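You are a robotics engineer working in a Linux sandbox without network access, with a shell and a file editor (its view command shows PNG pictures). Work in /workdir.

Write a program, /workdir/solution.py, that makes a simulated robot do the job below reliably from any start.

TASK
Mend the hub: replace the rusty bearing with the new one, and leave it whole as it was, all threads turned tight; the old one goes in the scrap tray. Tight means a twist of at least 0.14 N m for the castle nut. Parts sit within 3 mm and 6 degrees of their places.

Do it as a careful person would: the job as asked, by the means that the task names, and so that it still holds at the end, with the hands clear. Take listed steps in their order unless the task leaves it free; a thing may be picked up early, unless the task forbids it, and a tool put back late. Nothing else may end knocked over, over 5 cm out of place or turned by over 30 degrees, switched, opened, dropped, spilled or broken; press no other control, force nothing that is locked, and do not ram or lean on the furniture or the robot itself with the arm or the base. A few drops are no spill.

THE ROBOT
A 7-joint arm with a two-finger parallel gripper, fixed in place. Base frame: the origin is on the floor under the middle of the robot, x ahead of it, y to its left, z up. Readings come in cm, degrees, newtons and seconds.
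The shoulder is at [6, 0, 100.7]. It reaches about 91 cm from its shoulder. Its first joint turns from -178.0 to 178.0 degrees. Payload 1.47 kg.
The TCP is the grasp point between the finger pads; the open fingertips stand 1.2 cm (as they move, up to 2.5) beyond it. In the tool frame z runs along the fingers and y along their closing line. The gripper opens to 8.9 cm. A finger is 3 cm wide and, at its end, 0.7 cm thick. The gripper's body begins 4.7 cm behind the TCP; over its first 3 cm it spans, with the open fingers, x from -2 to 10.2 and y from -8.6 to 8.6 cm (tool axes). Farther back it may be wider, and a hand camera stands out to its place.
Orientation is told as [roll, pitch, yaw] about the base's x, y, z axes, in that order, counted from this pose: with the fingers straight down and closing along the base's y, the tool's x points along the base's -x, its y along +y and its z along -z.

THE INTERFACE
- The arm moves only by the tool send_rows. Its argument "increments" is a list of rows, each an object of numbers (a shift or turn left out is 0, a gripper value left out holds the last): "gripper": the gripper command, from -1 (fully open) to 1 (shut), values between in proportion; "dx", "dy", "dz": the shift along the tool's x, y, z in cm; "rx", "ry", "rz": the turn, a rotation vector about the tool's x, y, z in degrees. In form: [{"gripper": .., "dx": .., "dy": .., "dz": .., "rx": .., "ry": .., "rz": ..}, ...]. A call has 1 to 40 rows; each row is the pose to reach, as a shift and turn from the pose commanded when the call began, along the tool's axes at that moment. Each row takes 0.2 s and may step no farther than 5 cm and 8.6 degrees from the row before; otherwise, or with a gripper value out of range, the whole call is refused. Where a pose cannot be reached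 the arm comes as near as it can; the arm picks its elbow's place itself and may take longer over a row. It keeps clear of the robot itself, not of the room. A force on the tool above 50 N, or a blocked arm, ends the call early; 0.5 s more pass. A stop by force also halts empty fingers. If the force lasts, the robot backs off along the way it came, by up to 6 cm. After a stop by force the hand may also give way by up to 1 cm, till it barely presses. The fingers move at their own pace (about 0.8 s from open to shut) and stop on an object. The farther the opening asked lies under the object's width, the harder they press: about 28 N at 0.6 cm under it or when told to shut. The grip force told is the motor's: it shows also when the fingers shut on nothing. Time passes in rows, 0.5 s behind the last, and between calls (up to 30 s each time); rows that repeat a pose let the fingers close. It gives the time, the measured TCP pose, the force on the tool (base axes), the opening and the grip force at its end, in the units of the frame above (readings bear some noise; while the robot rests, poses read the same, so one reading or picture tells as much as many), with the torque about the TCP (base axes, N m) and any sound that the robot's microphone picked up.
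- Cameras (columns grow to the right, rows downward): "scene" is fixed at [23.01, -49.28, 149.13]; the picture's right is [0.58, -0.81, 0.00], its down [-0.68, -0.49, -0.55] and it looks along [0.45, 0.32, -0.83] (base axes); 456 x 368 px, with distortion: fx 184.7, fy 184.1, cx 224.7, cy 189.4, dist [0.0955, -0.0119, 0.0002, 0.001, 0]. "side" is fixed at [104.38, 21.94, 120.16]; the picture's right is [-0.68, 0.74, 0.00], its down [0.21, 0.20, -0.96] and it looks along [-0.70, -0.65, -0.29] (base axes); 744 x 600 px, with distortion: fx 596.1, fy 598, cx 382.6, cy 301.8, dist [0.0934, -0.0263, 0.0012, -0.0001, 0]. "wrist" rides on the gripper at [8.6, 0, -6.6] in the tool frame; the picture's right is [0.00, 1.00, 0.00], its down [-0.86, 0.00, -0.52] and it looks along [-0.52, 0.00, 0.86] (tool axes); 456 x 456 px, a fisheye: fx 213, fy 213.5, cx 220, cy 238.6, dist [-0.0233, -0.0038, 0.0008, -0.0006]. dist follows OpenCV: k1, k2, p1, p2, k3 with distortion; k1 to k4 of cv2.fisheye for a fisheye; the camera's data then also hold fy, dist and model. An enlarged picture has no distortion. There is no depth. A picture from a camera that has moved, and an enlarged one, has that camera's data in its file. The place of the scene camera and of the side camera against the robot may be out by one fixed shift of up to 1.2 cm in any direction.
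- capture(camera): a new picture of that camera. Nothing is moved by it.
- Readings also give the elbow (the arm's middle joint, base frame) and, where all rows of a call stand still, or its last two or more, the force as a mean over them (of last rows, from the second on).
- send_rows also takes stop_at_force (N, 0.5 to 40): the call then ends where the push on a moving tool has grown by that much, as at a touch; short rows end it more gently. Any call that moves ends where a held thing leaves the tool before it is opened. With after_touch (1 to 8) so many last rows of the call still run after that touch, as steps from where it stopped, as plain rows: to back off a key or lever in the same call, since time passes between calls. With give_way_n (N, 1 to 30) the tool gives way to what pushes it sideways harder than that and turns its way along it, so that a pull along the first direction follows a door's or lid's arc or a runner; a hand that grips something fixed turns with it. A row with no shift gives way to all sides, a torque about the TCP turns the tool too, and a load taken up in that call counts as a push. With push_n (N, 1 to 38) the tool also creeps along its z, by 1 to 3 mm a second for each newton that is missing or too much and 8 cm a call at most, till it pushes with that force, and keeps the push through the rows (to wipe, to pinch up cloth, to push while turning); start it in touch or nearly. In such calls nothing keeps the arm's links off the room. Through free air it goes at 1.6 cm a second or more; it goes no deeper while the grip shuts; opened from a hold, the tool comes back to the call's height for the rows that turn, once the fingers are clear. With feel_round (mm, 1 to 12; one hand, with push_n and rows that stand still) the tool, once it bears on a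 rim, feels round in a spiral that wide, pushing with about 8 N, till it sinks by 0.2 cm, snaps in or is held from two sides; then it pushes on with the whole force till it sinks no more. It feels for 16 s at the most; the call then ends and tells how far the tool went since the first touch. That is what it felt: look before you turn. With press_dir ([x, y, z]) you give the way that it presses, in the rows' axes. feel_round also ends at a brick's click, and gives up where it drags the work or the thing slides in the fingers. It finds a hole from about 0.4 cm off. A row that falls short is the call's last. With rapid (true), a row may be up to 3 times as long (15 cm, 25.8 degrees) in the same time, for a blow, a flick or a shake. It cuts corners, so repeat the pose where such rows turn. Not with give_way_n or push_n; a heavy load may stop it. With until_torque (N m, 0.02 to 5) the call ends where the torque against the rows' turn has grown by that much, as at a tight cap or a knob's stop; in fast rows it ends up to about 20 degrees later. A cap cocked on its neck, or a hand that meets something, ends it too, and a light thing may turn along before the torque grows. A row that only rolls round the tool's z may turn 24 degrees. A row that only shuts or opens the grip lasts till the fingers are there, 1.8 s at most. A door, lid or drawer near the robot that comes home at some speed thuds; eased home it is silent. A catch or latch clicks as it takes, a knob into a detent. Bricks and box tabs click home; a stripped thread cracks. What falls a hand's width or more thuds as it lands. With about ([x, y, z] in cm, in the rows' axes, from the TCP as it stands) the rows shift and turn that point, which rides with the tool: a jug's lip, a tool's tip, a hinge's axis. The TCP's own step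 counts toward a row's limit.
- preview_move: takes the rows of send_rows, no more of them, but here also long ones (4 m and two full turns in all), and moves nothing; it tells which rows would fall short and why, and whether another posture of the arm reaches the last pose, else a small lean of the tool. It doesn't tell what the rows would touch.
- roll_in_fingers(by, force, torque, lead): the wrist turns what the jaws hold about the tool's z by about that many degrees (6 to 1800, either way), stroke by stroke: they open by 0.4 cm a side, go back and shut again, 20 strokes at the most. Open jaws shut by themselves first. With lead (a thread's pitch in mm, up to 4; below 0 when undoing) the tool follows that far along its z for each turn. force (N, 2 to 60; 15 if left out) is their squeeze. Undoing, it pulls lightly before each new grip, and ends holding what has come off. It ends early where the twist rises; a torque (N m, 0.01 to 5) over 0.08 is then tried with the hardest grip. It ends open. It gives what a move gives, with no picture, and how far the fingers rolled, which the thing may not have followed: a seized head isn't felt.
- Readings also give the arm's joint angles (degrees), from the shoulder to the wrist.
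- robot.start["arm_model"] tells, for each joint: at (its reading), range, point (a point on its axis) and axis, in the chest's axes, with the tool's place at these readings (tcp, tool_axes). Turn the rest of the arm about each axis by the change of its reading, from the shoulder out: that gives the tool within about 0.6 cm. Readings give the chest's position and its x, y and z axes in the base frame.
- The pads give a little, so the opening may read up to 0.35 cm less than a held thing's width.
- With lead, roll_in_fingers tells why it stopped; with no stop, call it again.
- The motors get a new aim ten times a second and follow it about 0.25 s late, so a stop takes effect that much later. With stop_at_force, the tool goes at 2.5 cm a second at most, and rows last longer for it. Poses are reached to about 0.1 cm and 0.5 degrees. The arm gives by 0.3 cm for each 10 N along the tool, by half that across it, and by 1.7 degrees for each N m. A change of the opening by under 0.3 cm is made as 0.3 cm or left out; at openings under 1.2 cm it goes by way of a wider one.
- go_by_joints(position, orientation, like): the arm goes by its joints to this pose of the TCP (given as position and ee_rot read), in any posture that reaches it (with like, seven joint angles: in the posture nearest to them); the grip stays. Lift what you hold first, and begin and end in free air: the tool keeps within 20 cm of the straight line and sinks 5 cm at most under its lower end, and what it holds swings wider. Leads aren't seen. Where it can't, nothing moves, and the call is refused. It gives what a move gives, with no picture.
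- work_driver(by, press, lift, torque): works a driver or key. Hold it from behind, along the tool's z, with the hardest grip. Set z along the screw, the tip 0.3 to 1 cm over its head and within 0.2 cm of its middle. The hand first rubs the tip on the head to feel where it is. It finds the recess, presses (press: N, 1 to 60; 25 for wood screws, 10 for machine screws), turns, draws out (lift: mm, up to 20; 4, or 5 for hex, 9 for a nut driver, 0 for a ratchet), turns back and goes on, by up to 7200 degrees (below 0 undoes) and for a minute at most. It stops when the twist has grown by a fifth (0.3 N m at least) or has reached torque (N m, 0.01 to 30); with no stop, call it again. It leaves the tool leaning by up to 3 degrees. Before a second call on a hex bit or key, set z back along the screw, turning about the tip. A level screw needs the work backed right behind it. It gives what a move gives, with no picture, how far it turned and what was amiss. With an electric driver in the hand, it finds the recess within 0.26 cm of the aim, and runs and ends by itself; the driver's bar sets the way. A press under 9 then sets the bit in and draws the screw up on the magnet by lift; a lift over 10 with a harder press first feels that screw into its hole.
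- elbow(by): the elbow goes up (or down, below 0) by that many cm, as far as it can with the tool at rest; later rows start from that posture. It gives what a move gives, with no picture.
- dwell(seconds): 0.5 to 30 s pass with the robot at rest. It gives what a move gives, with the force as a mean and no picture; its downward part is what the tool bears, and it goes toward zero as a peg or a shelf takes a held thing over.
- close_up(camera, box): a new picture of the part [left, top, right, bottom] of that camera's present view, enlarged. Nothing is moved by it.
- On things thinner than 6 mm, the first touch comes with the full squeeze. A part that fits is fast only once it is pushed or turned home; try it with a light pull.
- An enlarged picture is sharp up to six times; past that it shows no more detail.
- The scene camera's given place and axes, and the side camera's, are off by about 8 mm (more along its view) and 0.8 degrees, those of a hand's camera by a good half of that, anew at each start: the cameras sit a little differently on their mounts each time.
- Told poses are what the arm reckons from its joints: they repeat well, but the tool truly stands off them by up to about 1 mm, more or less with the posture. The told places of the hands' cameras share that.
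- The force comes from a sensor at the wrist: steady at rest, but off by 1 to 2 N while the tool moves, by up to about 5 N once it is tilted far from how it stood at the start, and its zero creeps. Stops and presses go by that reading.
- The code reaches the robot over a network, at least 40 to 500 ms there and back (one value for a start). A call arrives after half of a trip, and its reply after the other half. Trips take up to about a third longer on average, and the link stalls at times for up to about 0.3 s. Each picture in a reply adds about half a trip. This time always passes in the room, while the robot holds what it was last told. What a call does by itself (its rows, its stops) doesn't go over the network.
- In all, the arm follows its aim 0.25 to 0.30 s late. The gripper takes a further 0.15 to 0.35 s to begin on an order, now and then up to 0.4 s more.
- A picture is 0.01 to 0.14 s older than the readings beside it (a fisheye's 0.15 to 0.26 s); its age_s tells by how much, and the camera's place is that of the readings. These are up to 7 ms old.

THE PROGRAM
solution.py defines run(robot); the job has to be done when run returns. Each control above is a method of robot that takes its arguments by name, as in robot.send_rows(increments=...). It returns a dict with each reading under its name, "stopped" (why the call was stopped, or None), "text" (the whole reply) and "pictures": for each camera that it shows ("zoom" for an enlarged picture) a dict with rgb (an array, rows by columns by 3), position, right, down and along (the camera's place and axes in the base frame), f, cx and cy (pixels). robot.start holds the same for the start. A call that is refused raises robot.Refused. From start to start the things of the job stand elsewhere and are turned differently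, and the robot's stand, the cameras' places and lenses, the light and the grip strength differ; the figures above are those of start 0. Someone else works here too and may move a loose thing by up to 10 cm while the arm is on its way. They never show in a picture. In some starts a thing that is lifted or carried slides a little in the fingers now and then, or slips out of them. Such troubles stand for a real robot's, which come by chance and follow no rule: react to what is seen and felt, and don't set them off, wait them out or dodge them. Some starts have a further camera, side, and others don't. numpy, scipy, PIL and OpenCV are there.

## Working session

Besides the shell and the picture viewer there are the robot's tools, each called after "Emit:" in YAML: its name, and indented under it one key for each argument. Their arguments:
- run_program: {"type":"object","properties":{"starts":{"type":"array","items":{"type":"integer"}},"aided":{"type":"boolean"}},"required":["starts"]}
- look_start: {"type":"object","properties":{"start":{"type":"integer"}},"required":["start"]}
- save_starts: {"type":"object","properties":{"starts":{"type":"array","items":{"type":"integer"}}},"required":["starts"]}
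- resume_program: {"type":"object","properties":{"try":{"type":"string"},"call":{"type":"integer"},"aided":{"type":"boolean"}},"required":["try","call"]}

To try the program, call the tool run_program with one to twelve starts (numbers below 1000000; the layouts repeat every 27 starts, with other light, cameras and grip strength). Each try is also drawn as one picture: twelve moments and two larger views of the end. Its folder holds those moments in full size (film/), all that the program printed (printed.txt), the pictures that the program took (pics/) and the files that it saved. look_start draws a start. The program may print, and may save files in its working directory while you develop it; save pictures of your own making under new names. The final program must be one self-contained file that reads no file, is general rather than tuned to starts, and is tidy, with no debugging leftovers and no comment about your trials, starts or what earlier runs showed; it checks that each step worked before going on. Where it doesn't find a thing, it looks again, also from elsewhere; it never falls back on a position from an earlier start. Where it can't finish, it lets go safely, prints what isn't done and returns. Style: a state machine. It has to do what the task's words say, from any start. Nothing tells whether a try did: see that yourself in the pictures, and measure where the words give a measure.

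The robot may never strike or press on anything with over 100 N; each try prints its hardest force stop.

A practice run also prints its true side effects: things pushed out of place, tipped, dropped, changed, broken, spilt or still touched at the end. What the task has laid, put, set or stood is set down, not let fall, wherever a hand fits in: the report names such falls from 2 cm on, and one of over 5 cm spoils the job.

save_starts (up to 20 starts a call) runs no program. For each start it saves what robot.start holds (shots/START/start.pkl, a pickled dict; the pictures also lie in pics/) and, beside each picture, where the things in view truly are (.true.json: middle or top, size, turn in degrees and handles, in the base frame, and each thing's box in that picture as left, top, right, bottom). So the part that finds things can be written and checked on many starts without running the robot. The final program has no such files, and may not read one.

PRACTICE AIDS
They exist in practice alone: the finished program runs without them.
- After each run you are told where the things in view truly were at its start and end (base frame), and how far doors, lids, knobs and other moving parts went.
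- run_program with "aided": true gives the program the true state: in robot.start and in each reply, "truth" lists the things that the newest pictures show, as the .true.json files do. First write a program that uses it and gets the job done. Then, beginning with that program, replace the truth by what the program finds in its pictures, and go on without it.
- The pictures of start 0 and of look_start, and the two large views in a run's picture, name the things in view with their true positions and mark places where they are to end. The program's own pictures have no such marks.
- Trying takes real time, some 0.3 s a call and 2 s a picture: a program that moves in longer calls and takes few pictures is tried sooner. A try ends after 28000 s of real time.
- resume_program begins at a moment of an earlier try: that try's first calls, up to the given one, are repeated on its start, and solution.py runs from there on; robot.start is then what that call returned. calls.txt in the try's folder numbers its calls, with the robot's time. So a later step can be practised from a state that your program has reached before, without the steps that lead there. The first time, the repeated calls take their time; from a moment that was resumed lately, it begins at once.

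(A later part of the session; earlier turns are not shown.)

Emit:
resume_program:
  try: "040_start21"
  call: 453
  aided: true

```text
start 21: the program ran to its end; ended at 950 s after 44 calls; force stops 0; side effects: none; picture: runs/049_start21/film.png
truly, at the start (base frame, cm): new bearing middle [49.0, 3.4, 74.8], turned -53.0 degrees; flanged hub body middle [63.0, 15.0, 80.6], turned -90.0 degrees; dust cap middle [63.0, 15.0, 85.5], turned -90.0 degrees; scrap top [60.7, -10.2, 74.4], turned -4.0 degrees; scrap tray middle [60.7, -10.2, 75.5], turned -4.0 degrees
truly, at the end (base frame, cm): new bearing middle [63.0, 15.0, 78.2], turned -158.0 degrees; flanged hub body middle [62.9, 15.0, 80.6], turned 176.0 degrees; outer bearing middle [63.0, 14.9, 84.0], turned -179.0 degrees; spindle washer middle [61.6, 44.7, 74.1], turned 88.0 degrees; castle nut middle [62.9, 0.9, 74.8], turned 88.0 degrees; dust cap middle [47.0, 21.6, 76.2], turned -90.0 degrees; rusty bearing middle [60.9, -10.0, 75.2], turned -59.0 degrees; scrap top [60.7, -10.2, 74.4], turned -4.0 degrees; leaflet middle [84.1, 27.3, 87.3], turned -95.0 degrees; scrap tray middle [60.7, -10.2, 75.5], turned -4.0 degrees; finned cylinder middle [37.0, 5.0, 77.3], turned 0.0 degrees; copper head gasket middle [41.0, 39.0, 74.1], turned -80.0 degrees
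False {'spindle washer': ([61.6, 44.7, 74.1], 180), 'toothed lock washer': ([67.0, 49.1, 74.1], 180)}
```

```bash
cd /workdir; ls; wc -l src/*; ls runs | tail -20; cat dev/lg.sh; cat dev/pr.sh; cat dev/h_tamp.py
```

```text
build.py
dev
pics
runs
shots
solution.py
src
start0
   72 src/a_geometry.py
  155 src/b_shapes.py
  253 src/c_vision.py
  183 src/d_bench.py
  183 src/e_arm.py
  341 src/f_site.py
  370 src/g_hands.py
  200 src/h_job.py
 1757 total
039_start112
039_start113
039_start114
039_start115
040_start0
040_start1
040_start14
040_start21
040_start24
040_start3
040_start5
041_start14
042_start0
043_start14
044_start14
045_start14
046_start14
047_start14
048_start0
049_start21
#!/bin/bash
# lg.sh run from-regex to-regex [exclude]
awk -v a="$2" -v b="$3" '$0~a{p=1} p{print} p&&$0~b&&!($0~a){exit}' /workdir/runs/$1/log.txt | grep -Ev "${4:-^  send}" | sed -E 's/true tilt/tt/; s/np.float64//g; s/([0-9]\.[0-9]{3})[0-9]+/\1/g; s/ j \[[^]]*\]//; s/ +/ /g' | cut -c1-${W:-170}
#!/bin/bash
# pr.sh run k before after [exclude]: lines round the k-th PRINT
n=$(grep -n PRINT /workdir/runs/$1/log.txt | sed -n "$2p" | cut -d: -f1)
a=$((n-$3)); [ $a -lt 1 ] && a=1
sed -n "$a,$((n+$4))p" /workdir/runs/$1/log.txt | grep -Ev "${5:-xxxx}" | sed -E 's/true tilt/tt/; s/np.float64//g; s/([0-9]\.[0-9]{2})[0-9]+/\1/g; s/ mF \[[^]]*\]//; s/ T \[[^]]*\]//; s/ miss.*//; s/ ff [0-9.]*//; s/\(1 is at the shoulder\)//; s/ +/ /g' | ( [ -n "$J" ] && sed -E 's/ F \[[^]]*\]//' || sed -E 's/ j \[[^]]*\]//' ) | cut -c1-${W:-170} | uniq
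class Job(Job):
    def run(self):
        site, arm = self.site, self.arm
        arm.mount_error = np.array([-0.11, -0.12, -0.69, -0.01, -0.12, -0.35])
        site.set_hub(Pose([63.1, 14.99, 77.44], turn(-0.15 * UP)))
        site.cap.pose = None
        site.survey()
        self.hands.tamp()
        print(self.see_washers(), {k: (v['centre'], v['tilt']) for k, v in TRUTH.items() if 'washer' in k})
```

```bash
cd /workdir; ls runs/049_start21; head -c 6000 runs/049_start21/log.txt
```

```text
calls.txt
film
film.png
log.txt
pics
printed.txt
shots.pkl
solution.py
 > survey t 873.5
  send 27  t: 880.0 p [45.04,34.97,102.06] r [0.1,20.1,130.0] F [-0.1,0.4,-0.5] T [-0.08,-0.03,-0.01] w 8.88 ff 0.0 j [63.5,11.4,-14.6,95.8,-17.4,77.0,103.6]  miss [-0.11 -0.07  0.02]
  send 11  t: 884.5 p [38.13,14.98,104.0] r [0.0,10.0,-179.9] F [-0.3,0.4,-1.1] T [-0.07,-0.06,-0.02] w 8.88 ff 0.0 j [64.1,-36.9,-27.8,135.5,-24.0,71.5,46.3]  miss [ 0.03 -0.08 -0.04]
  send 11  t: 888.9 p [45.08,-5.09,101.99] r [-0.2,19.9,-129.9] F [-0.7,0.2,-2.3] T [0.05,-0.15,-0.04] w 8.88 ff 0.1 j [66.3,-62.9,-58.8,131.9,-41.3,74.1,-24.5]  miss [ 0.03 -0.13 -0.05]
  send 11  t: 893.5 p [55.13,14.94,104.04] r [0.1,19.9,180.0] F [-0.8,0.7,-1.9] T [-0.1,-0.2,-0.04] w 8.88 ff 0.0 j [85.3,-15.5,-60.4,118.0,-26.8,53.8,36.7]  miss [ 0.03 -0.07  0.  ]
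 > see_tray [4] t 894.8
 < see_tray True
   tray [60.85 -9.51 74.04] 180.0 {'name': 'scrap', 'top': [60.7, -10.2, 74.4], 'size': [12.4, 10.4], 'yaw': -4.0}
  send 7  t: 898.6 p [63.11,14.98,91.96] r [0.1,0.1,-179.7] F [0.4,-0.4,-0.2] T [0.06,0.05,-0.01] w 2.25 ff 0.0 j [54.8,36.3,-53.0,89.7,30.3,69.3,-4.0]  miss [ 0.01 -0.01 -0.08]
  send 4  t: 900.1 p [63.09,14.95,92.11] r [0.1,0.1,179.8] F [0.2,-0.2,-0.2] mF [0.23,-0.21,-0.09] T [0.02,0.03,-0.01] w 2.25 ff 0.1 j [54.9,36.2,-53.2,89.6,30.3,69.5,-3.5]  miss [-0.01 -0.04  0.07]
  send 4  t: 901.5 p [63.08,14.99,92.0] r [-0.2,-0.3,179.8] F [0.0,-0.4,-0.1] mF [0.15,-0.39,-0.26] T [0.05,0.01,0.0] w 2.25 ff 0.1 j [54.4,36.5,-52.8,89.2,30.5,70.0,-3.6]  miss [-0.02 -0.   -0.04]
  send 4 9 t: 903.0 p [63.1,15.0,90.71] r [-0.2,-0.3,179.8] F [0.1,-0.4,0.1] T [0.05,0.01,0.0] w 2.25 ff 0.1 j [54.1,37.2,-52.1,90.2,31.1,68.4,-4.0]  miss [0.   0.01 0.03]
  send 18 8 t: 907.3 p [63.11,15.09,88.18] r [-0.2,-0.3,179.8] F [0.2,-0.2,-0.1] T [0.01,0.04,0.0] w 2.25 ff 0.1 j [54.6,39.4,-52.2,92.0,33.7,65.8,-5.5]  miss [0.01 0.1  0.  ]
  send 4  t: 908.7 p [63.09,15.0,92.03] r [-0.2,-0.3,179.8] F [0.0,-0.8,-0.5] T [0.11,0.01,-0.01] w 2.25 ff 0.1 j [54.7,36.7,-53.4,89.2,30.9,70.2,-3.8]  miss [-0.01  0.01 -0.01]
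  send 13  t: 912.0 p [63.1,15.01,92.05] r [-0.4,0.0,-120.6] F [0.1,-0.4,-0.4] T [0.06,0.03,0.0] w 2.25 ff 0.2 j [47.5,32.1,-42.3,89.7,23.0,67.5,-58.9]  miss [0.   0.02 0.01]
  send 4 9 t: 913.4 p [63.09,15.04,90.67] r [-0.4,0.0,-120.6] F [0.2,-0.4,0.1] T [0.06,0.04,0.0] w 2.25 ff 0.1 j [47.3,32.7,-41.7,90.9,23.5,65.7,-59.2]  miss [-0.01  0.05 -0.01]
  send 18 8 t: 917.7 p [63.07,15.04,88.12] r [-0.4,0.0,-120.6] F [0.1,-0.5,0.0] T [0.07,0.03,0.0] w 2.25 ff 0.0 j [47.9,34.8,-42.0,92.8,25.7,62.7,-60.6]  miss [-0.03  0.05 -0.06]
 > look_from_above spindle washer Pose[63.1  14.99 84.94] t 917.7
  send 4  t: 919.3 p [63.06,14.97,92.03] r [-0.4,0.0,-120.6] F [0.2,-0.3,-0.5] T [0.05,0.04,0.01] w 2.25 ff 0.1 j [47.8,32.1,-42.8,89.8,23.3,67.5,-59.1]  miss [-0.04 -0.02 -0.01]
  send 5  t: 921.0 p [63.52,17.03,92.06] r [-0.3,0.1,-100.3] F [0.0,-0.5,-0.1] T [0.06,0.01,0.01] w 2.25 ff 0.1 j [45.0,32.5,-37.5,87.0,21.0,67.8,-75.9]  miss [0.07 0.07 0.02]
    fit look spindle s 0.624 [63.08 15.1  74.04] moved [-0.02  0.11  0.  ] tilt 0 yaw 0  #5
    fit fit_turned washer s 0.286 [63.22 15.08 84.81] moved [ 0.14 -0.02 -0.13] tilt 0 yaw 0 err [  1.62 -29.62  10.86] true tilt 180 yaw 88.0 #5
  send 33  t: 930.0 p [63.45,13.07,92.01] r [0.0,-0.2,99.6] F [0.2,0.0,-0.1] T [-0.02,0.04,0.0] w 2.25 ff 0.1 j [60.4,45.0,-67.3,88.7,42.7,75.2,68.0]  miss [ 0.01  0.05 -0.03]
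    fit look spindle s 0.527 [63.08 14.93 74.04] moved [-0.02 -0.06  0.  ] tilt 0 yaw 0  #6
    fit fit_turned washer s 0.333 [63.21 14.95 84.63] moved [ 0.13  0.02 -0.31] tilt 0 yaw 0 err [  1.61 -29.75  10.68] true tilt 180 yaw 88.0 #6
 > look_from_above toothed washer Pose[63.1  14.99 85.24] t 931.3
  send 33  t: 939.1 p [63.42,17.01,92.06] r [-0.3,0.0,-100.4] F [0.2,-0.4,0.0] T [0.04,0.04,0.01] w 2.25 ff 0.1 j [45.5,32.5,-38.1,87.3,21.2,67.8,-75.9]  miss [-0.03  0.05  0.02]
    fit look spindle s 0.600 [63.09 15.13 74.04] moved [-0.01  0.14  0.  ] tilt 0 yaw 0  #7
    fit best lock s 0.185 [62.93 15.16 84.63] moved [-0.16  0.03 -0.61] tilt 0 yaw 1 err [ -4.07 -33.94  10.63] true tilt 180 yaw 99.0 #7
  send 33  t: 948.0 p [63.44,13.04,92.04] r [0.0,-0.4,99.6] F [0.3,-0.3,0.0] T [0.05,0.05,-0.01] w 2.25 ff 0.0 j [60.1,44.4,-66.7,88.8,42.2,74.9,68.3]  miss [-0.    0.02  0.  ]
    fit look spindle s 0.528 [63.08 14.94 74.04] moved [-0.02 -0.05  0.  ] tilt 0 yaw 0  #8
    fit best lock s 0.160 [63.22 14.97 84.48] moved [ 0.14  0.02 -0.76] tilt 0 yaw -1 err [ -3.78 -34.13  10.48] true tilt 180 yaw 99.0 #8
PRINT False {'spindle washer': ([61.6, 44.7, 74.1], 180), 'toothed lock washer': ([67.0, 49.1, 74.1], 180)}
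END rss 118 t 949.3 cpu 2 views 9
```

```bash
cd /workdir; cat src/a_geometry.py src/b_shapes.py src/c_vision.py
```

```text
"""Replace the hub's rusty inner bearing.

The robot finds the hub, calibrates its wrist camera on it and maps the bench. It takes off the dust
cap and the castle nut, lifts off the hub with the outer bearing and the washers riding in it, lays
the rusty bearing in the scrap tray, seats the new one and builds everything up again. Each state
looks before it acts and checks what it did; a part that was dropped or moved is searched for.

Lengths are in cm, angles in degrees, forces in N.
"""
import collections
import contextlib
import dataclasses
import functools
import itertools
import math

import cv2
import numpy as np
from scipy.spatial.transform import Rotation

# ---------------------------------------------------------------- geometry

UP = np.array([0.0, 0.0, 1.0])
FLAT = np.array([1.0, 1.0, 0.0])
TOOL_ZERO = np.diag([-1.0, 1.0, -1.0])


def unit(v):
    return v / (np.linalg.norm(v, axis=-1, keepdims=True) + 1e-12)


def turn(rotation_vector):
    """Rotation matrix of a rotation vector in degrees."""
    return Rotation.from_rotvec(rotation_vector, degrees=True).as_matrix()


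def toward(heading):
    return np.array([math.cos(math.radians(heading)), math.sin(math.radians(heading)), 0.0])


def heading_of(v):
    return math.degrees(math.atan2(v[1], v[0]))


def wrap(angle, period=360.0):
    return (angle + period / 2) % period - period / 2


def apart(a, b):
    """Distance seen from above."""
    return float(np.linalg.norm((np.asarray(a) - b)[:2]))


def at_height(point, z):
    return np.array([point[0], point[1], z], float)


def attitude(heading, tilt=0.0):
    """Tool axes: fingers down, camera toward the heading, fingertips swung that way by the tilt."""
    s, c = math.sin(math.radians(tilt)), math.cos(math.radians(tilt))
    x, z = c * toward(heading) + s * UP, s * toward(heading) - c * UP
    return np.column_stack([x, np.cross(z, x), z])


def axes_of(ee_rot):
    return Rotation.from_euler('xyz', ee_rot, degrees=True).as_matrix() @ TOOL_ZERO


def ee_rot_of(axes):
    return Rotation.from_matrix(axes @ TOOL_ZERO).as_euler('xyz', degrees=True).tolist()


# ------------------------------------------------------------------ shapes

def fingertip(width):
    """How far the fingertips stand beyond the TCP."""
    return float(np.interp(width, [0, 2, 4, 5, 6, 7, 8.9], [2.45, 2.5, 2.4, 2.27, 2.08, 1.84, 1.2]))


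def hand_boxes(width, margin=0.0):
    """The hand as boxes in the tool's axes; the wrist and the camera come last."""
    half, tip = width / 2, fingertip(width)
    boxes = []
    for x, y, z in ((1.5, (half, half + 0.75), (tip - 1.2, tip)),
                    (1.6, (half, half + 1.5), (tip - 4.0, tip - 1.2)),
                    (1.5, (half - 0.3, half + 2.4), (-3.2, tip - 4.0)),
                    (1.2, (min(half, 2.0), half + 3.6), (-4.6, -3.2)),
                    (0.8, (5.0, min(half + 4.9, 8.6)), (-8.0, -4.2))):
        boxes += [([-x, y[0], z[0]], [x, y[1], z[1]]), ([-x, -y[1], z[0]], [x, -y[0], z[1]])]
    boxes += [([-2.7, -5.4, -8.0], [2.7, 5.4, -4.55]), ([-3.6, -5.4, -15.0], [3.6, 5.4, -8.0]),
              ([-5.7, -2.5, -12.6], [-3.0, 2.5, -7.2]), ([-4.5, -4.5, -24.0], [4.5, 4.5, -15.0]),
              ([7.0, -1.6, -10.5], [11.0, 1.6, -4.7])]
    return [(np.array(low) - margin, np.array(high) + margin) for low, high in boxes]


@functools.lru_cache(maxsize=None)
def hand_points(width):
    """Points that fill the hand."""
    boxes = [np.meshgrid(*(np.linspace(a, b, int((b - a) / 0.6) + 2) for a, b in zip(low, high)))
             for low, high in hand_boxes(width)]
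    return np.vstack([np.stack(box, axis=-1).reshape(-1, 3) for box in boxes])


class Shape:
    """A turned part: its outline as (radius, height) corners, and which of them show as rings.

    Walls are the pairs of corners whose sides show. Studs are (ring radius, radius, foot, top).
    """

    def __init__(self, outline, rings, walls=(), studs=None):
        self.outline = np.array(outline, float)
        self.radius, self.height = self.outline.max(0)
        self.bore = self.outline[:, 0].min()
        self.walls = [self.outline[list(pair)] for pair in walls]
        self.studs = studs
        self.solid = np.zeros((int(self.height * 50) + 3, int(self.radius * 50) + 3), np.uint8)
        cv2.fillPoly(self.solid, [np.round(self.outline * 50).astype(np.int32)], 1)
        self.solid = cv2.erode(self.solid, np.ones((3, 3), np.uint8))
        circles = [(np.array([0, 0, h]), r) for r, h in self.outline[list(rings)]]
        if studs:
            circles += [(studs[0] * toward(a) + studs[3] * UP, studs[1] * 0.8) for a in (45, 135, 225, 315)]
        self.points, self.directions = map(np.vstack, zip(*(self.ring(*c) for c in circles)))
        self.discs = circles
        self.hull = np.vstack([self.ring(h * UP, r)[0] for r, h in self.outline])

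    @staticmethod
    def ring(middle, radius):
        spokes = np.array([toward(a) for a in np.linspace(0, 360, int(16 + 18 * radius), endpoint=False)])
        return middle + radius * spokes, np.cross(UP, spokes)

    @staticmethod
    def line(a, b):
        steps = np.linspace(0.1, 0.9, max(2, int(np.linalg.norm(b - a) / 0.2)))[:, None]
        return a + steps * (b - a), np.tile(unit(b - a), (len(steps), 1))

    def contains(self, points):
        r = (np.hypot(points[..., 0], points[..., 1]) * 50 + 0.5).astype(int)
        h = np.floor(points[..., 2] * 50 + 0.5).astype(int)
        rows, columns = self.solid.shape
        inside = (h > 0) & (self.solid[np.clip(h, 0, rows - 1), np.minimum(r, columns - 1)] > 0)
        if self.studs:
            ring, radius, foot, top = self.studs
            off = np.abs(points[..., :2]) - ring * math.sqrt(0.5)
            inside |= ((np.hypot(off[..., 0], off[..., 1]) < radius) & (points[..., 2] > foot)
                       & (points[..., 2] < top - 0.03))
        return inside

    def hides(self, points, eye):
        """Which points the shape covers, seen from the eye (all in the shape's frame)."""
        rays = unit(eye - points)
        nearest = np.einsum('ij,ij->i', self.height / 2 * UP - points, rays)[:, None]
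        span = math.hypot(self.radius, self.height / 2)
        steps = np.linspace(0, 1, 70) ** 1.5 * np.minimum(2 * span, np.maximum(nearest + span, 0))
        steps += np.maximum(nearest - span, 0.06)
        return self.contains(points[:, None] + steps[..., None] * rays[:, None]).any(1)

    def edges(self, eye):
        parts = [(self.points, self.directions)]
        for (r0, h0), (r1, h1) in self.walls:
            lean = (r0 + (r1 - r0) / (h1 - h0) * (eye[2] - h0)) / (math.hypot(*eye[:2]) + 1e-9)
            for side in (-1, 1) if abs(lean) < 0.9 else ():
                spoke = toward(heading_of(eye) + side * math.degrees(math.acos(lean)))
                parts.append(self.line(r0 * spoke + h0 * UP, r1 * spoke + h1 * UP))
        points, directions = map(np.vstack, zip(*parts))
        seen = ~self.hides(points, eye)
        return points[seen], directions[seen]


class Stamped(Shape):
    """A flat part with a round hole: slabs of (corners, foot, top) that stand on one another."""

    def __init__(self, slabs, bore):
        self.radius = max(np.linalg.norm(corners, axis=1).max() for corners, _, _ in slabs)
        self.height, self.bore, self.walls = slabs[-1][2], bore, ()
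        self.tops = np.zeros((201, 201), np.float32)
        parts = [self.ring(h * UP, bore) for h in (0, slabs[0][2])]
        for corners, foot, top in slabs:
            cv2.fillPoly(self.tops, [np.round(corners[:, :2] * 50 + 100).astype(np.int32)], top)
            for a, b in zip(corners, np.roll(corners, 1, axis=0)):
                parts.append(self.line(a + top * UP, b + top * UP))
                if top - foot > 0.4:
                    parts.append(self.line(a + foot * UP, a + top * UP))
                if top - foot > 0.8:
                    parts.append(self.line(a + foot * UP, b + foot * UP))
        cv2.circle(self.tops, (100, 100), round(bore * 50), 0, -1)
        self.tops = cv2.erode(self.tops, np.ones((3, 3), np.uint8))
        self.points, self.directions = map(np.vstack, zip(*parts))
        self.discs = [(self.height * UP, self.radius)]
        self.hull = self.points

    def contains(self, points):
        x, y = (np.clip(points[..., i] * 50 + 100.5, 0, 200).astype(int) for i in (0, 1))
        return (points[..., 2] > 0.02) & (points[..., 2] < self.tops[y, x] - 0.02)


def castle_nut():
    slabs = [(np.array([1.385 * toward(a) for a in range(30, 390, 60)]), 0, 1.07)]
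    tooth = np.array([[0.88, -0.265, 0], [1.12, -0.265, 0], [1.12, 0.265, 0], [0.88, 0.265, 0]])
    return Stamped(slabs + [(tooth @ turn(a * UP), 1.07, 1.58) for a in range(0, 360, 60)], 0.87)


def toothed_washer():
    tooth = ((1.31, -13), (1.57, -2), (1.57, 2), (1.31, 13))
    return Stamped([(np.array([r * toward(a + b) for a in range(0, 360, 30) for r, b in tooth]), 0, 0.2)], 0.84)


CAP = Shape([(2.55, 0), (2.78, 0), (2.78, 0.15), (2.68, 0.2), (2.49, 4.1), (1.5, 4.3), (0, 4.4), (0, 4.25),
             (2.4, 3.95)], rings=(0, 1, 2, 4), walls=[(3, 4)])
NUT = castle_nut()
LOCK_WASHER = toothed_washer()
WASHER = Shape([(0.85, 0), (1.92, 0), (1.92, 0.3), (0.85, 0.3)], rings=(1, 2, 3))
OUTER_BEARING = Shape([(1.1, 0), (1.56, 0), (1.56, 0.09), (1.78, 0.09), (1.96, 1.5), (1.96, 1.65), (1.76, 1.65),
                       (1.76, 1.7), (1.0, 1.7), (1.0, 0.1)], rings=(0, 1, 3, 5, 7, 8), walls=[(3, 4)])
BEARING = Shape([(1.29, 0), (2.27, 0), (2.27, 0.15), (2.09, 1.51), (1.88, 1.51), (1.88, 1.6), (1.29, 1.6)],
                rings=(0, 1, 3, 5, 6), walls=[(2, 3)])
HUB = Shape([(2.42, 0), (2.74, 0), (2.74, 1.45), (6.17, 1.45), (6.17, 2.2), (2.74, 2.2), (2.74, 5.9), (2.5, 5.9),
             (2.5, 6.5), (2.08, 6.5)], rings=(0, 1, 3, 4, 6, 9), walls=[(1, 2), (5, 6)], studs=(4.99, 0.52, 2.2, 4.5))
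FLANGE_FOOT, FLANGE_TOP = HUB.outline[3:5, 1]
RIDERS = Shape([(0.85, 5.8), (1.97, 5.8), (1.97, 8.0), (0.85, 8.0)], rings=(2,))  # what rides in the hub
SPINDLE = Shape([(0, 0), (1.7, 0), (1.7, 3.4), (1.24, 3.4), (1.24, 5.2), (0.98, 7.5), (0.98, 10.1), (0.8, 10.25),
                 (0.8, 12.8), (0.66, 12.95), (0, 12.95)], rings=(8, 9), walls=[(7, 8)])
THREAD_PITCH = 1.5  # mm
PLATE_REACH, PLATE_HEIGHT = 9.0, 0.8
BLOCK_REACH, BLOCK_HEIGHT = 2.9, 2.6
TRAY_SIZE, TRAY_RIM, TRAY_FLOOR = np.array([13.0, 11.0]), 3.0, 0.4


# ------------------------------------------------------------------ vision

FISHEYE_REACH = 1.02  # radians off the axis within which the wrist camera is used
EDGE_CONTRAST = 14.0  # Lab difference at which an edge counts half


class View:
    """A picture with its camera model and, for the wrist camera, the hand's pose and opening."""

    def __init__(self, picture, hand=None, mount_error=np.zeros(6)):
        self.rgb = np.asarray(picture['rgb'], np.uint8)
        self.told_eye = np.array(picture['position'], float)
        self.told_axes = unit(np.array([picture[k] for k in ('right', 'down', 'along')], float))
        self.focal = np.array([picture['f'], picture.get('fy', picture['f'])])
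        self.middle = np.array([picture['cx'], picture['cy']])
        self.fisheye = picture.get('model') == 'fisheye'
        self.dist = list(picture.get('dist', [0.0] * 4))
        self.hand = hand
        self.edge_maps = {}
        self.remount(mount_error)

    def remount(self, error):
        """Correct the told camera pose by a shift and a turn in the tool's axes."""
        tool = self.hand[1] if self.hand else np.eye(3)
        self.eye = self.told_eye + tool @ error[:3]
        self.axes = self.told_axes @ turn(tool @ error[3:]).T

    def project(self, points):
        d = (points - self.eye) @ self.axes.T
        r = np.hypot(d[..., 0], d[..., 1]) + 1e-9
        k = self.dist
        if self.fisheye:
            t = np.minimum(np.arctan2(r, d[..., 2]), 1.5)
            q = t * t
            image_r = t * (1 + q * (k[0] + q * (k[1] + q * (k[2] + q * k[3]))))
        else:
            t = np.minimum(r / np.maximum(d[..., 2], 1e-3), 2.5)
            image_r = t * (1 + t * t * (k[0] + t * t * k[1]))
        return self.middle + self.focal * d[..., :2] * (image_r / r)[..., None]

    def shows(self, points):
        """Which points lie in the picture and are not behind the hand."""
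        px = self.project(points)
        seen = np.all((px > 2) & (px < np.array(self.rgb.shape[1::-1]) - 3), axis=-1)
        if self.fisheye:
            seen &= unit(points - self.eye) @ self.axes[2] > math.cos(FISHEYE_REACH)
        if self.hand:
            position, axes, width = self.hand
            eye = (self.eye - position) @ axes
            ray = (points - position) @ axes - eye
            for low, high in hand_boxes(width, margin=0.15)[:-2]:
                a, b = (low - eye) / (ray + 1e-9), (high - eye) / (ray + 1e-9)
                enter, leave = np.minimum(a, b).max(-1), np.maximum(a, b).min(-1)
                seen &= ~((enter < leave) & (enter > 0) & (enter < 1))
        return seen

    def sample(self, image, points):
        """Values of an image of this view at an array (rows, columns, 3) of points."""
        return cv2.remap(image, self.project(points).astype(np.float32), None, cv2.INTER_LINEAR)

    def edge_map(self, blur):
        """Edge strength (0 to 1) times the cosine and sine of twice the edge's direction."""
        if blur not in self.edge_maps:
            smooth = cv2.GaussianBlur(cv2.cvtColor(self.rgb.astype(np.float32) / 255, cv2.COLOR_RGB2Lab), (0, 0), blur)
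            gx, gy = (cv2.Sobel(smooth, cv2.CV_32F, *d) * (blur + 1) * 0.3 for d in ((1, 0), (0, 1)))
            xx, xy, yy = (gx * gx).sum(2), (gx * gy).sum(2), (gy * gy).sum(2)
            size = np.sqrt(xx + yy) + 1e-6
            self.edge_maps[blur] = np.dstack([xx - yy, 2 * xy]) / (size * (size + EDGE_CONTRAST))[..., None]
        return self.edge_maps[blur]


class Pose:
    """Where a part is: the middle of its underside, its axes, and how well pictures bear that out."""

    def __init__(self, origin, axes=np.eye(3), score=0.0):
        self.origin, self.axes, self.score = np.array(origin, float), axes, score

    def point(self, local):
        return self.origin + np.asarray(local, float) @ self.axes.T

    def local(self, points):
        return (points - self.origin) @ self.axes

    def moved(self, twist):
        return Pose(self.origin + twist[:3], turn(twist[3:]) @ self.axes, self.score)

    @property
    def tilt(self):
        return math.degrees(math.acos(np.clip(self.axes[2, 2], -1, 1)))

    @property
    def yaw(self):
        return heading_of(self.axes[:, 0])


def visible_edges(view, shape, pose, others=()):
    """Points and directions of the shape's edges that the view can show."""
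    points, directions = shape.edges(pose.local(view.eye))
    points, directions = pose.point(points), directions @ pose.axes.T
    seen = view.shows(points)
    for other, where in others:
        seen &= ~other.hides(where.local(points), where.local(view.eye))
    return points[seen], directions[seen]


def fit(views, shape, pose, freedoms, others=(), rounds=4):
    """Lay the shape's edges on those in the views.

    Each freedom is a twist (shift, turn) that spans the range to be searched. The search narrows
    from round to round while the pictures are looked at more sharply.
    """
    random = np.random.default_rng(0)
    freedoms = np.array(freedoms, float)
    spread = 1.0
    for left in range(rounds - 1, -1, -1):
        terms = []
        for view in views:
            points, directions = visible_edges(view, shape, pose, others)
            if len(points) < 12:
                continue
            px = view.project(points)
            along = unit(view.project(points + 0.01 * directions) - px)
            normal = np.column_stack([along[:, 1] ** 2 - along[:, 0] ** 2, -2 * along[:, 0] * along[:, 1]])
            shifts = np.array([view.project(pose.moved(0.01 * f).point(pose.local(points))) - px for f in freedoms])
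            shifts = (100 * shifts).astype(np.float32)
            reach = spread * np.linalg.norm(shifts, axis=2).mean(1).max()
            blur = int(np.clip(2 ** round(math.log2(max(reach / 10, 1))), 1, 4)) if left else 1
            terms.append((view.edge_map(blur), px.astype(np.float32), shifts, normal.astype(np.float32)))
        if not terms:
            return Pose(pose.origin, pose.axes)
        best, size = np.zeros(len(freedoms)), spread
        for count in (900, 200, 120, 120):
            steps = best + size * random.uniform(-1, 1, (count, len(freedoms)))
            steps[0] = best
            scores = sum(np.einsum('snk,nk->s', cv2.remap(edges, px + np.tensordot(
                steps.astype(np.float32), shifts, 1), None, cv2.INTER_LINEAR), normal)
                for edges, px, shifts, normal in terms)
            best, size = steps[np.argmax(scores)], size * 0.4
        pose = pose.moved(best @ freedoms)
        pose.score = float(scores.max() / sum(len(term[1]) for term in terms))
        spread *= 0.3
    return pose


def best_of(poses):
    return max(poses, key=lambda pose: pose.score)


def fit_turned(views, shape, pose, freedoms, period, others=()):
    """The same for a shape that may stand turned about its axis, and looks alike after each period."""
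    if not period:
        return fit(views, shape, pose, freedoms, others)
    axis = pose.axes[:, 2]
    starts = [pose.moved(np.r_[0, 0, 0, angle * axis]) for angle in np.arange(-period / 2, period / 2, 10)]
    return best_of(fit(views, shape, start, freedoms + spins(5 * axis), others) for start in starts)


def slides(*shifts):
    return [np.r_[s, 0, 0, 0] for s in shifts]


def spins(*turns):
    return [np.r_[0, 0, 0, t] for t in turns]


def level(reach):
    return slides([reach, 0, 0], [0, reach, 0])


def across(view, point, reach, depth):
    """Freedoms across the line of sight and along it."""
    ray = unit(point - view.eye)
    side = unit(np.cross(ray, view.axes[0]))
    return slides(reach * side, reach * np.cross(ray, side), depth * ray)


def silhouette(view, shape, pose):
    """A row of points behind the shape that it covers in this view."""
    middle = pose.point(shape.height / 2 * UP)
    side, down, back = (f[:3] for f in across(view, middle, 1.3 * shape.radius, shape.radius + shape.height))
    steps = np.linspace(-1, 1, 21)
    points = (middle + back + steps[:, None, None] * side + steps[:, None] * down).reshape(-1, 3)
    return points[shape.hides(pose.local(points), pose.local(view.eye))][None]


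def mount_error(views, sightings):
    """The wrist camera's mounting error and the place of one fixed point seen in several views.

    The sightings are reckoned with the camera as told. Also gives the greatest miss in cm.
    """
    rows, misses = [np.eye(6, 9) / 0.5], [np.zeros(6)]
    for view, seen in zip(views, sightings):
        tool, ray = view.hand[1], seen - view.eye
        weight = (np.eye(3) - 0.75 * np.outer(unit(ray), unit(ray))) / 0.04
        swing = np.cross(tool.T, ray).T * math.pi / 180
        rows.append(weight @ np.hstack([tool, swing, -np.eye(3)]))
        misses.append(-weight @ seen)
    rows, misses = np.vstack(rows), np.concatenate(misses)
    solution = np.linalg.lstsq(rows, misses, rcond=None)[0]
    return solution[:6], solution[6:], 0.04 * float(np.abs(rows @ solution - misses)[6:].max())


def grid(middle, half, cell):
    steps = np.arange(-half, half + cell / 2, cell)
    return np.stack(np.broadcast_arrays(middle[0] + steps[:, None], middle[1] + steps, middle[2]), axis=-1)


def disc(radius, cell):
    steps = np.arange(-int(radius / cell), int(radius / cell) + 1) * cell
    return (np.hypot(steps[:, None], steps) <= radius + 1e-6).astype(np.uint8)


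def colour_mask(view, colour, bench_rgb):
    """Pixels of a named colour, judged against the bench's so that the light does not matter."""
    ratio = np.log((cv2.GaussianBlur(view.rgb.astype(np.float32), (0, 0), 1) + 2) / (bench_rgb + 2))
    light = ratio[..., 1].astype(np.float32)
    red, blue = ratio[..., 0] - light, ratio[..., 2] - light
    masks = {'green': (red < -0.22) & (blue < 0.2) & (light > -2.2),
             'red': (red > 0.7) & (blue > -0.15),
             'rust': (red > 0.35) & (blue < -0.3) & (light < -0.65),
             'blue': (red < -0.2) & (blue > 0.35),
             'black': (light < -0.75) & (np.abs(red) < 0.25) & (blue > -0.15),
             'brass': (blue < -0.28) & (red > -0.1) & (red < 0.45)}
    if colour in masks:
        return masks[colour].astype(np.float32)
    slope = np.hypot(cv2.Sobel(light, cv2.CV_32F, 1, 0), cv2.Sobel(light, cv2.CV_32F, 0, 1)) / 8
    thing = (np.hypot(red, blue) > 0.1) | (light < -0.8) | (light > 0.35) | (slope > 0.06)
    bare = 1 - cv2.morphologyEx(thing.astype(np.uint8), cv2.MORPH_CLOSE, np.ones((5, 5), np.uint8))
    _, labels, stats, _ = cv2.connectedComponentsWithStats(bare, connectivity=4)
    thing = (bare == 0) | (stats[labels, cv2.CC_STAT_AREA] < 500)
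    if colour == 'steel':
        thing &= ~masks['green'] & (blue - red > -0.15)
    return thing.astype(np.float32)


def colour_share(views, colour, bench_rgb, points):
    """For each point, the share of the views that show it in this colour."""
    seen = [view.shows(points) for view in views]
    hits = sum(s * view.sample(colour_mask(view, colour, bench_rgb), points) for s, view in zip(seen, views))
    return np.float32(hits / np.maximum(sum(seen), 1))


def patches(share, points, radius, least):
    """Places where the share is high over a disc of this radius and low around it, with their strength."""
    cell = points[1, 0, 0] - points[0, 0, 0]
    inner, outer = disc(radius, cell), disc(radius + 2.0, cell)
    inside, around = (cv2.filter2D(share, -1, k.astype(np.float32)) for k in (inner, outer))
    strength = inside / inner.sum() - (around - inside) / (outer.sum() - inner.sum())
    strength = cv2.GaussianBlur(strength, (0, 0), 1)
    peaks = np.argwhere((strength == cv2.dilate(strength, outer)) & (strength > least))
    return sorted(((points[i, j], float(strength[i, j])) for i, j in peaks), key=lambda peak: -peak[1])
```

```bash
cd /workdir; cat src/d_bench.py src/e_arm.py
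```

```text
# ------------------------------------------------------------------- parts

LEAST_TILT, MOST_TILT = -12.0, 58.0     # of the hand near the bench


@dataclasses.dataclass(eq=False)
class Part:
    """A loose part, how it is gripped and what is known of it."""

    name: str
    shape: Shape
    colour: str
    seat: float             # height of its underside over the bench when it is mounted
    width: float            # opening of the fingers that hold it
    grip_height: float      # height of the fingertips over its underside; below 0 they feel for what it lies on
    least_score: float      # a fit below this is something else
    period: float = 0.0     # it looks the same after this turn; 0 for a round part
    phase: float = 0.0      # heading, from its yaw, that suits the fingers
    lies: tuple = (0, 25, 55, 90, 120, 155, 180)    # tilts about which it may come to rest
    spares: tuple = (1.6, 0.8)      # how much wider than it the fingers may open
    makeshift: tuple = (0, 25, 45)  # tilts of the hand that will do to move it elsewhere
    touch: float = 3.0      # force that tells that it has been set down
    pose: Pose = None
    last_seen: np.ndarray = None

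    @property
    def thin(self):
        return self.grip_height < 0

    def middle(self, pose):
        return pose.point(self.shape.height / 2 * UP)

    def lowest(self, pose):
        return float(pose.point(self.shape.hull)[:, 2].min())

    def resting(self, tilt, place, heading=0.0, spin=0.0):
        """Its pose when it lies on a place, spun about its axis and with its top tilted toward the heading."""
        pose = Pose(np.zeros(3), turn(heading * UP) @ turn([0, tilt, 0]) @ turn(spin * UP))
        return Pose(place - at_height(self.middle(pose), self.lowest(pose)), pose.axes)

    def upright(self, pose):
        return pose.tilt < 45

    def on_side(self, pose):
        return not self.upright(pose) and pose.tilt < 135

    def span(self, pose, heading):
        """How wide it stands between the open fingers."""
        return float(np.ptp(pose.point(self.shape.hull) @ toward(heading + 90))) if self.on_side(pose) else self.width

    def grip_width(self, pose, heading):
        """How wide it is once the pads have squared it up, by its faces or by its rim."""
        return self.shape.height if abs(toward(heading + 90) @ pose.axes[:, 2]) > 0.7 else self.width

    def grip_pose(self, pose, heading, tilt):
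        """Where the hand takes it: by the pads' corner if the hand is or will be slanted."""
        axes, middle = attitude(heading, tilt), self.middle(pose)
        s, c = axes[2, 0], -axes[2, 2]
        corner = 1.2 if self.thin else min(1.05, 0.6 * self.shape.radius)
        offset = -corner if tilt > 0 or not self.upright(pose) else 0.0
        tips = middle[2] - self.shape.height / 2 + (self.grip_height if self.upright(pose) else 0.2)
        if self.on_side(pose):
            tips = self.lowest(pose) + 0.2
        depth = fingertip(self.grip_width(pose, heading)) + (tips - middle[2] + offset * s + 1.5 * abs(s)) / c
        return middle - axes @ [offset, 0, depth], axes

    def ways(self, ahead, tilt):
        """Headings and tilts of the hand at which it can be taken, each with what speaks against it."""
        pose = self.pose
        if self.on_side(pose):
            crown = heading_of(pose.axes[:, 2])
            return ([(crown, LEAST_TILT, 0), (crown + 180, MOST_TILT - 4, 0.8)]
                    + [(crown + a, t, 2) for a in range(0, 360, 90) for t in self.makeshift])
        headings = (pose.yaw + self.phase if self.period else ahead) + np.arange(0, 360, self.period or 15)
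        wanted = tilt if self.upright(pose) else LEAST_TILT
        askew = 4 * np.abs([toward(h + 90) @ pose.axes[:, 2] for h in headings])
        return [(h, t, a + 2 * (t != wanted)) for h, a in zip(headings, askew) for t in {wanted, *self.makeshift}]


class Hub(Part):
    """It is taken by its nose; when it has fallen over, by the boss under its flange."""

    def upright(self, pose):
        return pose.tilt < 70

    def span(self, pose, heading):
        return self.width

    def grip_pose(self, pose, heading, tilt):
        if self.upright(pose):
            return super().grip_pose(pose, heading, tilt)
        axes = attitude(heading, tilt)
        slant, _, ahead = pose.axes[:, 2] @ axes
        offset = 1.6 * slant
        depth = fingertip(self.width) + (0.15 + 1.5 * abs(slant) - offset * slant) / ahead
        return pose.point(FLANGE_FOOT * UP) - axes @ [offset, 0, depth], axes

    def ways(self, ahead, tilt):
        if not self.on_side(self.pose):
            return super().ways(ahead, tilt)
        least = max(LEAST_TILT, round(115 - self.pose.tilt))
        return [(heading_of(self.pose.axes[:, 2]), t, (t - least) / 8) for t in np.arange(least, MOST_TILT, 12)]


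# ------------------------------------------------------------- bench model

class Bench:
    """How high things stand around the spindle, seen from above."""

    CELL = 0.5
    MARGINS = (0.0, 0.5, 1.0, 1.5)

    def __init__(self, foot):
        self.z = foot[2]
        self.foot = foot
        self.points = grid(foot, 44, self.CELL)
        self.clutter = np.zeros(self.points.shape[:2], np.float32)
        self.tray = None

    def cells(self, points):
        index = np.round((points[..., :2] - self.points[0, 0, :2]) / self.CELL).astype(int)
        index = np.clip(index, 0, len(self.clutter) - 1)
        return index[..., 0], index[..., 1]

    def distances(self, middle):
        return np.linalg.norm(self.points[..., :2] - middle[:2], axis=-1)

    def carve(self, views, bench_rgb):
        """A place is free from that height on where some view shows bare bench through it."""
        masks = [colour_mask(view, 'thing', bench_rgb) for view in views]
        filled = np.ones(self.clutter.shape, bool)
        self.clutter[:] = 0
        for height in (0.3, *range(1, 10), *range(10, 30, 2)):
            points = self.points[filled][None] + height * UP
            free = sum(view.shows(points) & (view.sample(mask, points) < 0.5) for view, mask in zip(views, masks))
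            filled[filled] = free[0] == 0
            self.clutter[filled] = height + 0.7
            if not filled.any():
                break
        self.clutter = cv2.morphologyEx(self.clutter, cv2.MORPH_CLOSE, disc(1.0, self.CELL))
        self.clutter[(self.distances(self.foot) <= PLATE_REACH) & (self.clutter > 0)] = PLATE_HEIGHT
        self.clutter[self.distances(self.foot) <= BLOCK_REACH] = BLOCK_HEIGHT

    def in_tray(self, points, margin=0.0):
        return np.all(np.abs(self.tray.local(points)[..., :2]) <= TRAY_SIZE / 2 + margin, axis=-1)

    def forget(self, where):
        """Take something that is known by its shape out of the clutter."""
        self.clutter[where & (self.distances(self.foot) > PLATE_REACH - 0.5)] = 0

    def heights(self, placed):
        """The clutter with the tray and these (shape, pose) pairs standing on it."""
        heights = self.clutter.copy()
        if self.tray:
            heights[self.in_tray(self.points, 0.1)] = TRAY_RIM
            heights[self.in_tray(self.points, -0.5)] = TRAY_FLOOR
        for shape, pose in placed:
            for middle, radius in shape.discs:
                top = pose.point(middle)[2] - self.z + radius * math.sin(math.radians(pose.tilt))
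                covered = self.distances(pose.point(middle)) <= radius + 0.1
                heights[covered] = np.maximum(heights[covered], top)
        return heights

    def grown(self, placed):
        """The heights, widened by each of the margins."""
        heights = self.heights(placed)
        return [cv2.dilate(heights, disc(margin, self.CELL)) for margin in self.MARGINS]

    def underside(self, position, axes, opening):
        """How low the hand hangs over each place."""
        points = position + hand_points(round(opening, 1)) @ axes.T
        lowest = np.full(self.clutter.shape, 99, np.float32)
        np.minimum.at(lowest, self.cells(points), points[:, 2] - self.z)
        return lowest

    def room(self, grown, position, axes, opening):
        """The widest margin that the hand keeps from everything; below 0, the more so the more it is in the way."""
        lowest = self.underside(position, axes, opening)
        overlaps = [np.maximum(heights - lowest, 0)[heights > 0].sum() for heights in grown]
        kept = [margin for margin, overlap in zip(self.MARGINS, overlaps) if overlap == 0]
        return max(kept, default=-1 - math.log1p(overlaps[0]))


# --------------------------------------------------------------------- arm

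FULL_OPENING = 8.9
CAMERA_PLACE = np.array([8.6, 0.0, -6.6])
USUAL_POSTURES = ([-25, 0, 100, 0, 60, 0], [-25, 0, 130, 0, 60, 0], [0, 0, 100, 0, 60, 0])  # joints 2 to 7
NEAREST, FARTHEST = 33.0, 67.0  # distances from the shoulder between which the hand works freely


class Trouble(Exception):
    """A step did not work."""


class OutOfReach(Trouble):
    """The arm fell short of a pose."""


class Slipped(Trouble):
    """The held part has left the fingers."""


class Arm:
    """Moves in the base frame, and pictures from the wrist."""

    def __init__(self, robot):
        self.robot = robot
        self.shoulder = np.add(robot.start['chest position'], robot.start['arm_model']['point'][1])
        self.opening = FULL_OPENING
        self.held_width = None
        self.mount_error = np.zeros(6)
        self.note(robot.start, resync=True)
        self.first_view = self.wide_view()

    def note(self, reply, resync=False):
        """Take in a reply; with resync, later moves count from where the tool is."""
        self.reply, self.settled = reply, False
        self.hand = (np.array(reply['position']), axes_of(reply['ee_rot']), reply['grip_width'])
        if resync:
            self.position, self.axes = self.hand[:2]

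    @property
    def frame(self):
        return Pose(*self.hand[:2])

    @property
    def joints(self):
        return self.reply['joint angles']

    def way_to(self, position, axes):
        """Shift and turn in the tool's axes; a roll goes the way that the last joint allows."""
        spin = Rotation.from_matrix(self.axes.T @ axes).as_rotvec(degrees=True)
        angle = np.linalg.norm(spin)
        if abs(spin[2]) > max(0.95 * angle, 90) and abs(self.joints[6] + spin[2]) > 180:
            spin *= 1 - 360 / angle
        return self.axes.T @ (position - self.position), spin

    def row(self, shift, spin):
        values = [1 - 2 * self.opening / FULL_OPENING, *shift, *spin]
        return dict(zip(('gripper', 'dx', 'dy', 'dz', 'rx', 'ry', 'rz'), map(float, values)))

    def can_reach(self, poses):
        rows = [self.row(*self.way_to(*pose)) for pose in poses]
        try:
            return 'fall short' not in self.robot.preview_move(increments=rows)['text']
        except self.robot.Refused:
            return False

    def send(self, steps, guard=None):
        """Send a row for each (shift, spin). With a guard, a push of that force ends them: tells if one did."""
        rows = [self.row(*step) for step in steps]
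        reply = self.robot.send_rows(increments=rows, **({'stop_at_force': guard} if guard else {}))
        short = 'out of reach' in reply['text']
        self.position, self.axes = self.position + self.axes @ steps[-1][0], self.axes @ turn(steps[-1][1])
        self.note(reply, resync=short or bool(reply['stopped']))
        if self.held_width and ('left the tool' in reply['text'] or self.hand[2] < self.held_width - 0.55):
            raise Slipped('the part slipped out of the fingers')
        if short:
            raise OutOfReach('a pose is out of reach')
        if reply['stopped'] and not (guard and 'as much as was asked' in reply['text']):
            raise Trouble(f'the arm was stopped: {reply["stopped"]}')
        return bool(reply['stopped'])

    def move(self, position=None, axes=None, step=4.5, guard=None, rest=1):
        """Go straight to a pose; tells if the guard ended the move."""
        position = self.position if position is None else position
        axes = self.axes if axes is None else axes
        shift, spin = self.way_to(position, axes)
        count = max(np.linalg.norm(shift) / step, np.linalg.norm(spin) / 8, 0.1)
        count = math.ceil(count if guard else count * math.pi / 2)
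        if count + rest > 40:
            half_way = (self.position + position) / 2, self.axes @ turn(spin / 2)
            return self.move(*half_way, step, guard, 0) or self.move(position, axes, step, guard, rest)
        shares = np.arange(1, count + 1) / count
        if not guard:
            shares = (1 - np.cos(shares * math.pi)) / 2
        return self.send([(share * shift, share * spin) for share in [*shares, *[1.0] * rest]], guard)

    def follow(self, poses):
        """Pass through poses that lie close together, a row for each."""
        for first in range(0, len(poses), 30):
            self.send([self.way_to(*pose) for pose in poses[first:first + 30]])

    def trim(self):
        """Take out what the last move missed its aim by."""
        position, axes = self.position, self.axes
        for _ in range(3):
            if np.linalg.norm(self.hand[0] - position) < 0.05:
                break
            self.note(self.reply, resync=True)
            self.move(position, axes, rest=3)

    def sink(self, z, guard, slow=1.0):
        """Go straight down to a height, the last stretch slowly; tells if a touch ended it."""
        if self.position[2] > z + slow and self.move(at_height(self.position, z + slow), step=0.5, guard=guard + 1):
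            return True
        return slow > 0 and self.move(at_height(self.position, z), step=0.15, guard=guard)

    def set_opening(self, opening):
        self.opening = float(np.clip(opening, 0, FULL_OPENING))
        self.move(rest=2)

    def pose_at(self, joints):
        """The tool's pose at these joint angles."""
        model = self.robot.start['arm_model']
        link = Pose(self.robot.start['chest position'])
        for angle, at, point, axis in zip(joints, model['at'], model['point'], model['axis']):
            swing = turn((angle - at) * unit(np.array(axis)))
            link = Pose(link.point(point - swing @ point), link.axes @ swing)
        return link.point(model['tcp']), link.axes @ np.transpose(model['tool_axes'])

    def swing(self, position, axes, like=None):
        """Go by the joints; tells if the robot found a way."""
        posture = {} if like is None else {'like': like.tolist()}
        try:
            reply = self.robot.go_by_joints(position=position.tolist(), orientation=ee_rot_of(axes), **posture)
        except self.robot.Refused:
            return False
        self.note(reply, resync=True)
        return True

    def go_by_joints(self, position, axes):
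        """Go to a pose in free air, with the elbow up and the wrist unwound; by stages if the arm is wound up."""
        postures = [np.array([heading_of(position - self.shoulder), *posture]) for posture in USUAL_POSTURES]
        for stages_left in (4, 3, 2, 1):
            if any(self.swing(position, axes, posture) for posture in postures):
                return
            self.note(self.robot.elbow(by=30), resync=True)
            stage = self.joints + (postures[0] - self.joints) / stages_left
            self.swing(*self.pose_at(stage), stage)
        if not any(self.swing(position, axes, posture) for posture in (*postures, None)):
            raise OutOfReach('the arm finds no way to its goal')

    def roll(self, calls=5, **how):
        """Turn what lies between the fingers until the robot gives a reason to stop; returns its words."""
        for _ in range(calls):
            self.note(self.robot.roll_in_fingers(**how), resync=True)
            if 'stopped:' in self.reply['text']:
                return self.reply['text'].split('stopped:')[1].strip()
        return 'it turns on and on'

    def settle(self):
        """Let the arm come to rest: a picture is a little older than the readings beside it."""
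        if not self.settled:
            self.note(self.robot.dwell(seconds=0.6))
            self.settled = True

    def wide_view(self):
        self.settle()
        return View(self.robot.capture(camera='wrist')['pictures']['wrist'], self.hand, self.mount_error)

    def close_view(self, point, half):
        """An enlarged picture of what lies within half of the point."""
        self.settle()
        first = self.first_view
        point = Pose(*first.hand[:2]).point(self.frame.local(point))
        side, down, _ = (freedom[:3] for freedom in across(first, point, half, 0))
        corners = first.project(point + np.array([side, -side, down, -down]))
        size = np.array(first.rgb.shape[1::-1])
        reach = np.clip(np.ptp(corners, axis=0).max() / 2, size[0] / 12, size[0] / 3.5)
        middle = np.clip(corners.mean(0), reach, size - reach)
        box = [int(v) for v in (*(middle - reach), *(middle + reach))]
        return View(self.robot.close_up(camera='wrist', box=box)['pictures']['zoom'], self.hand, self.mount_error)
```

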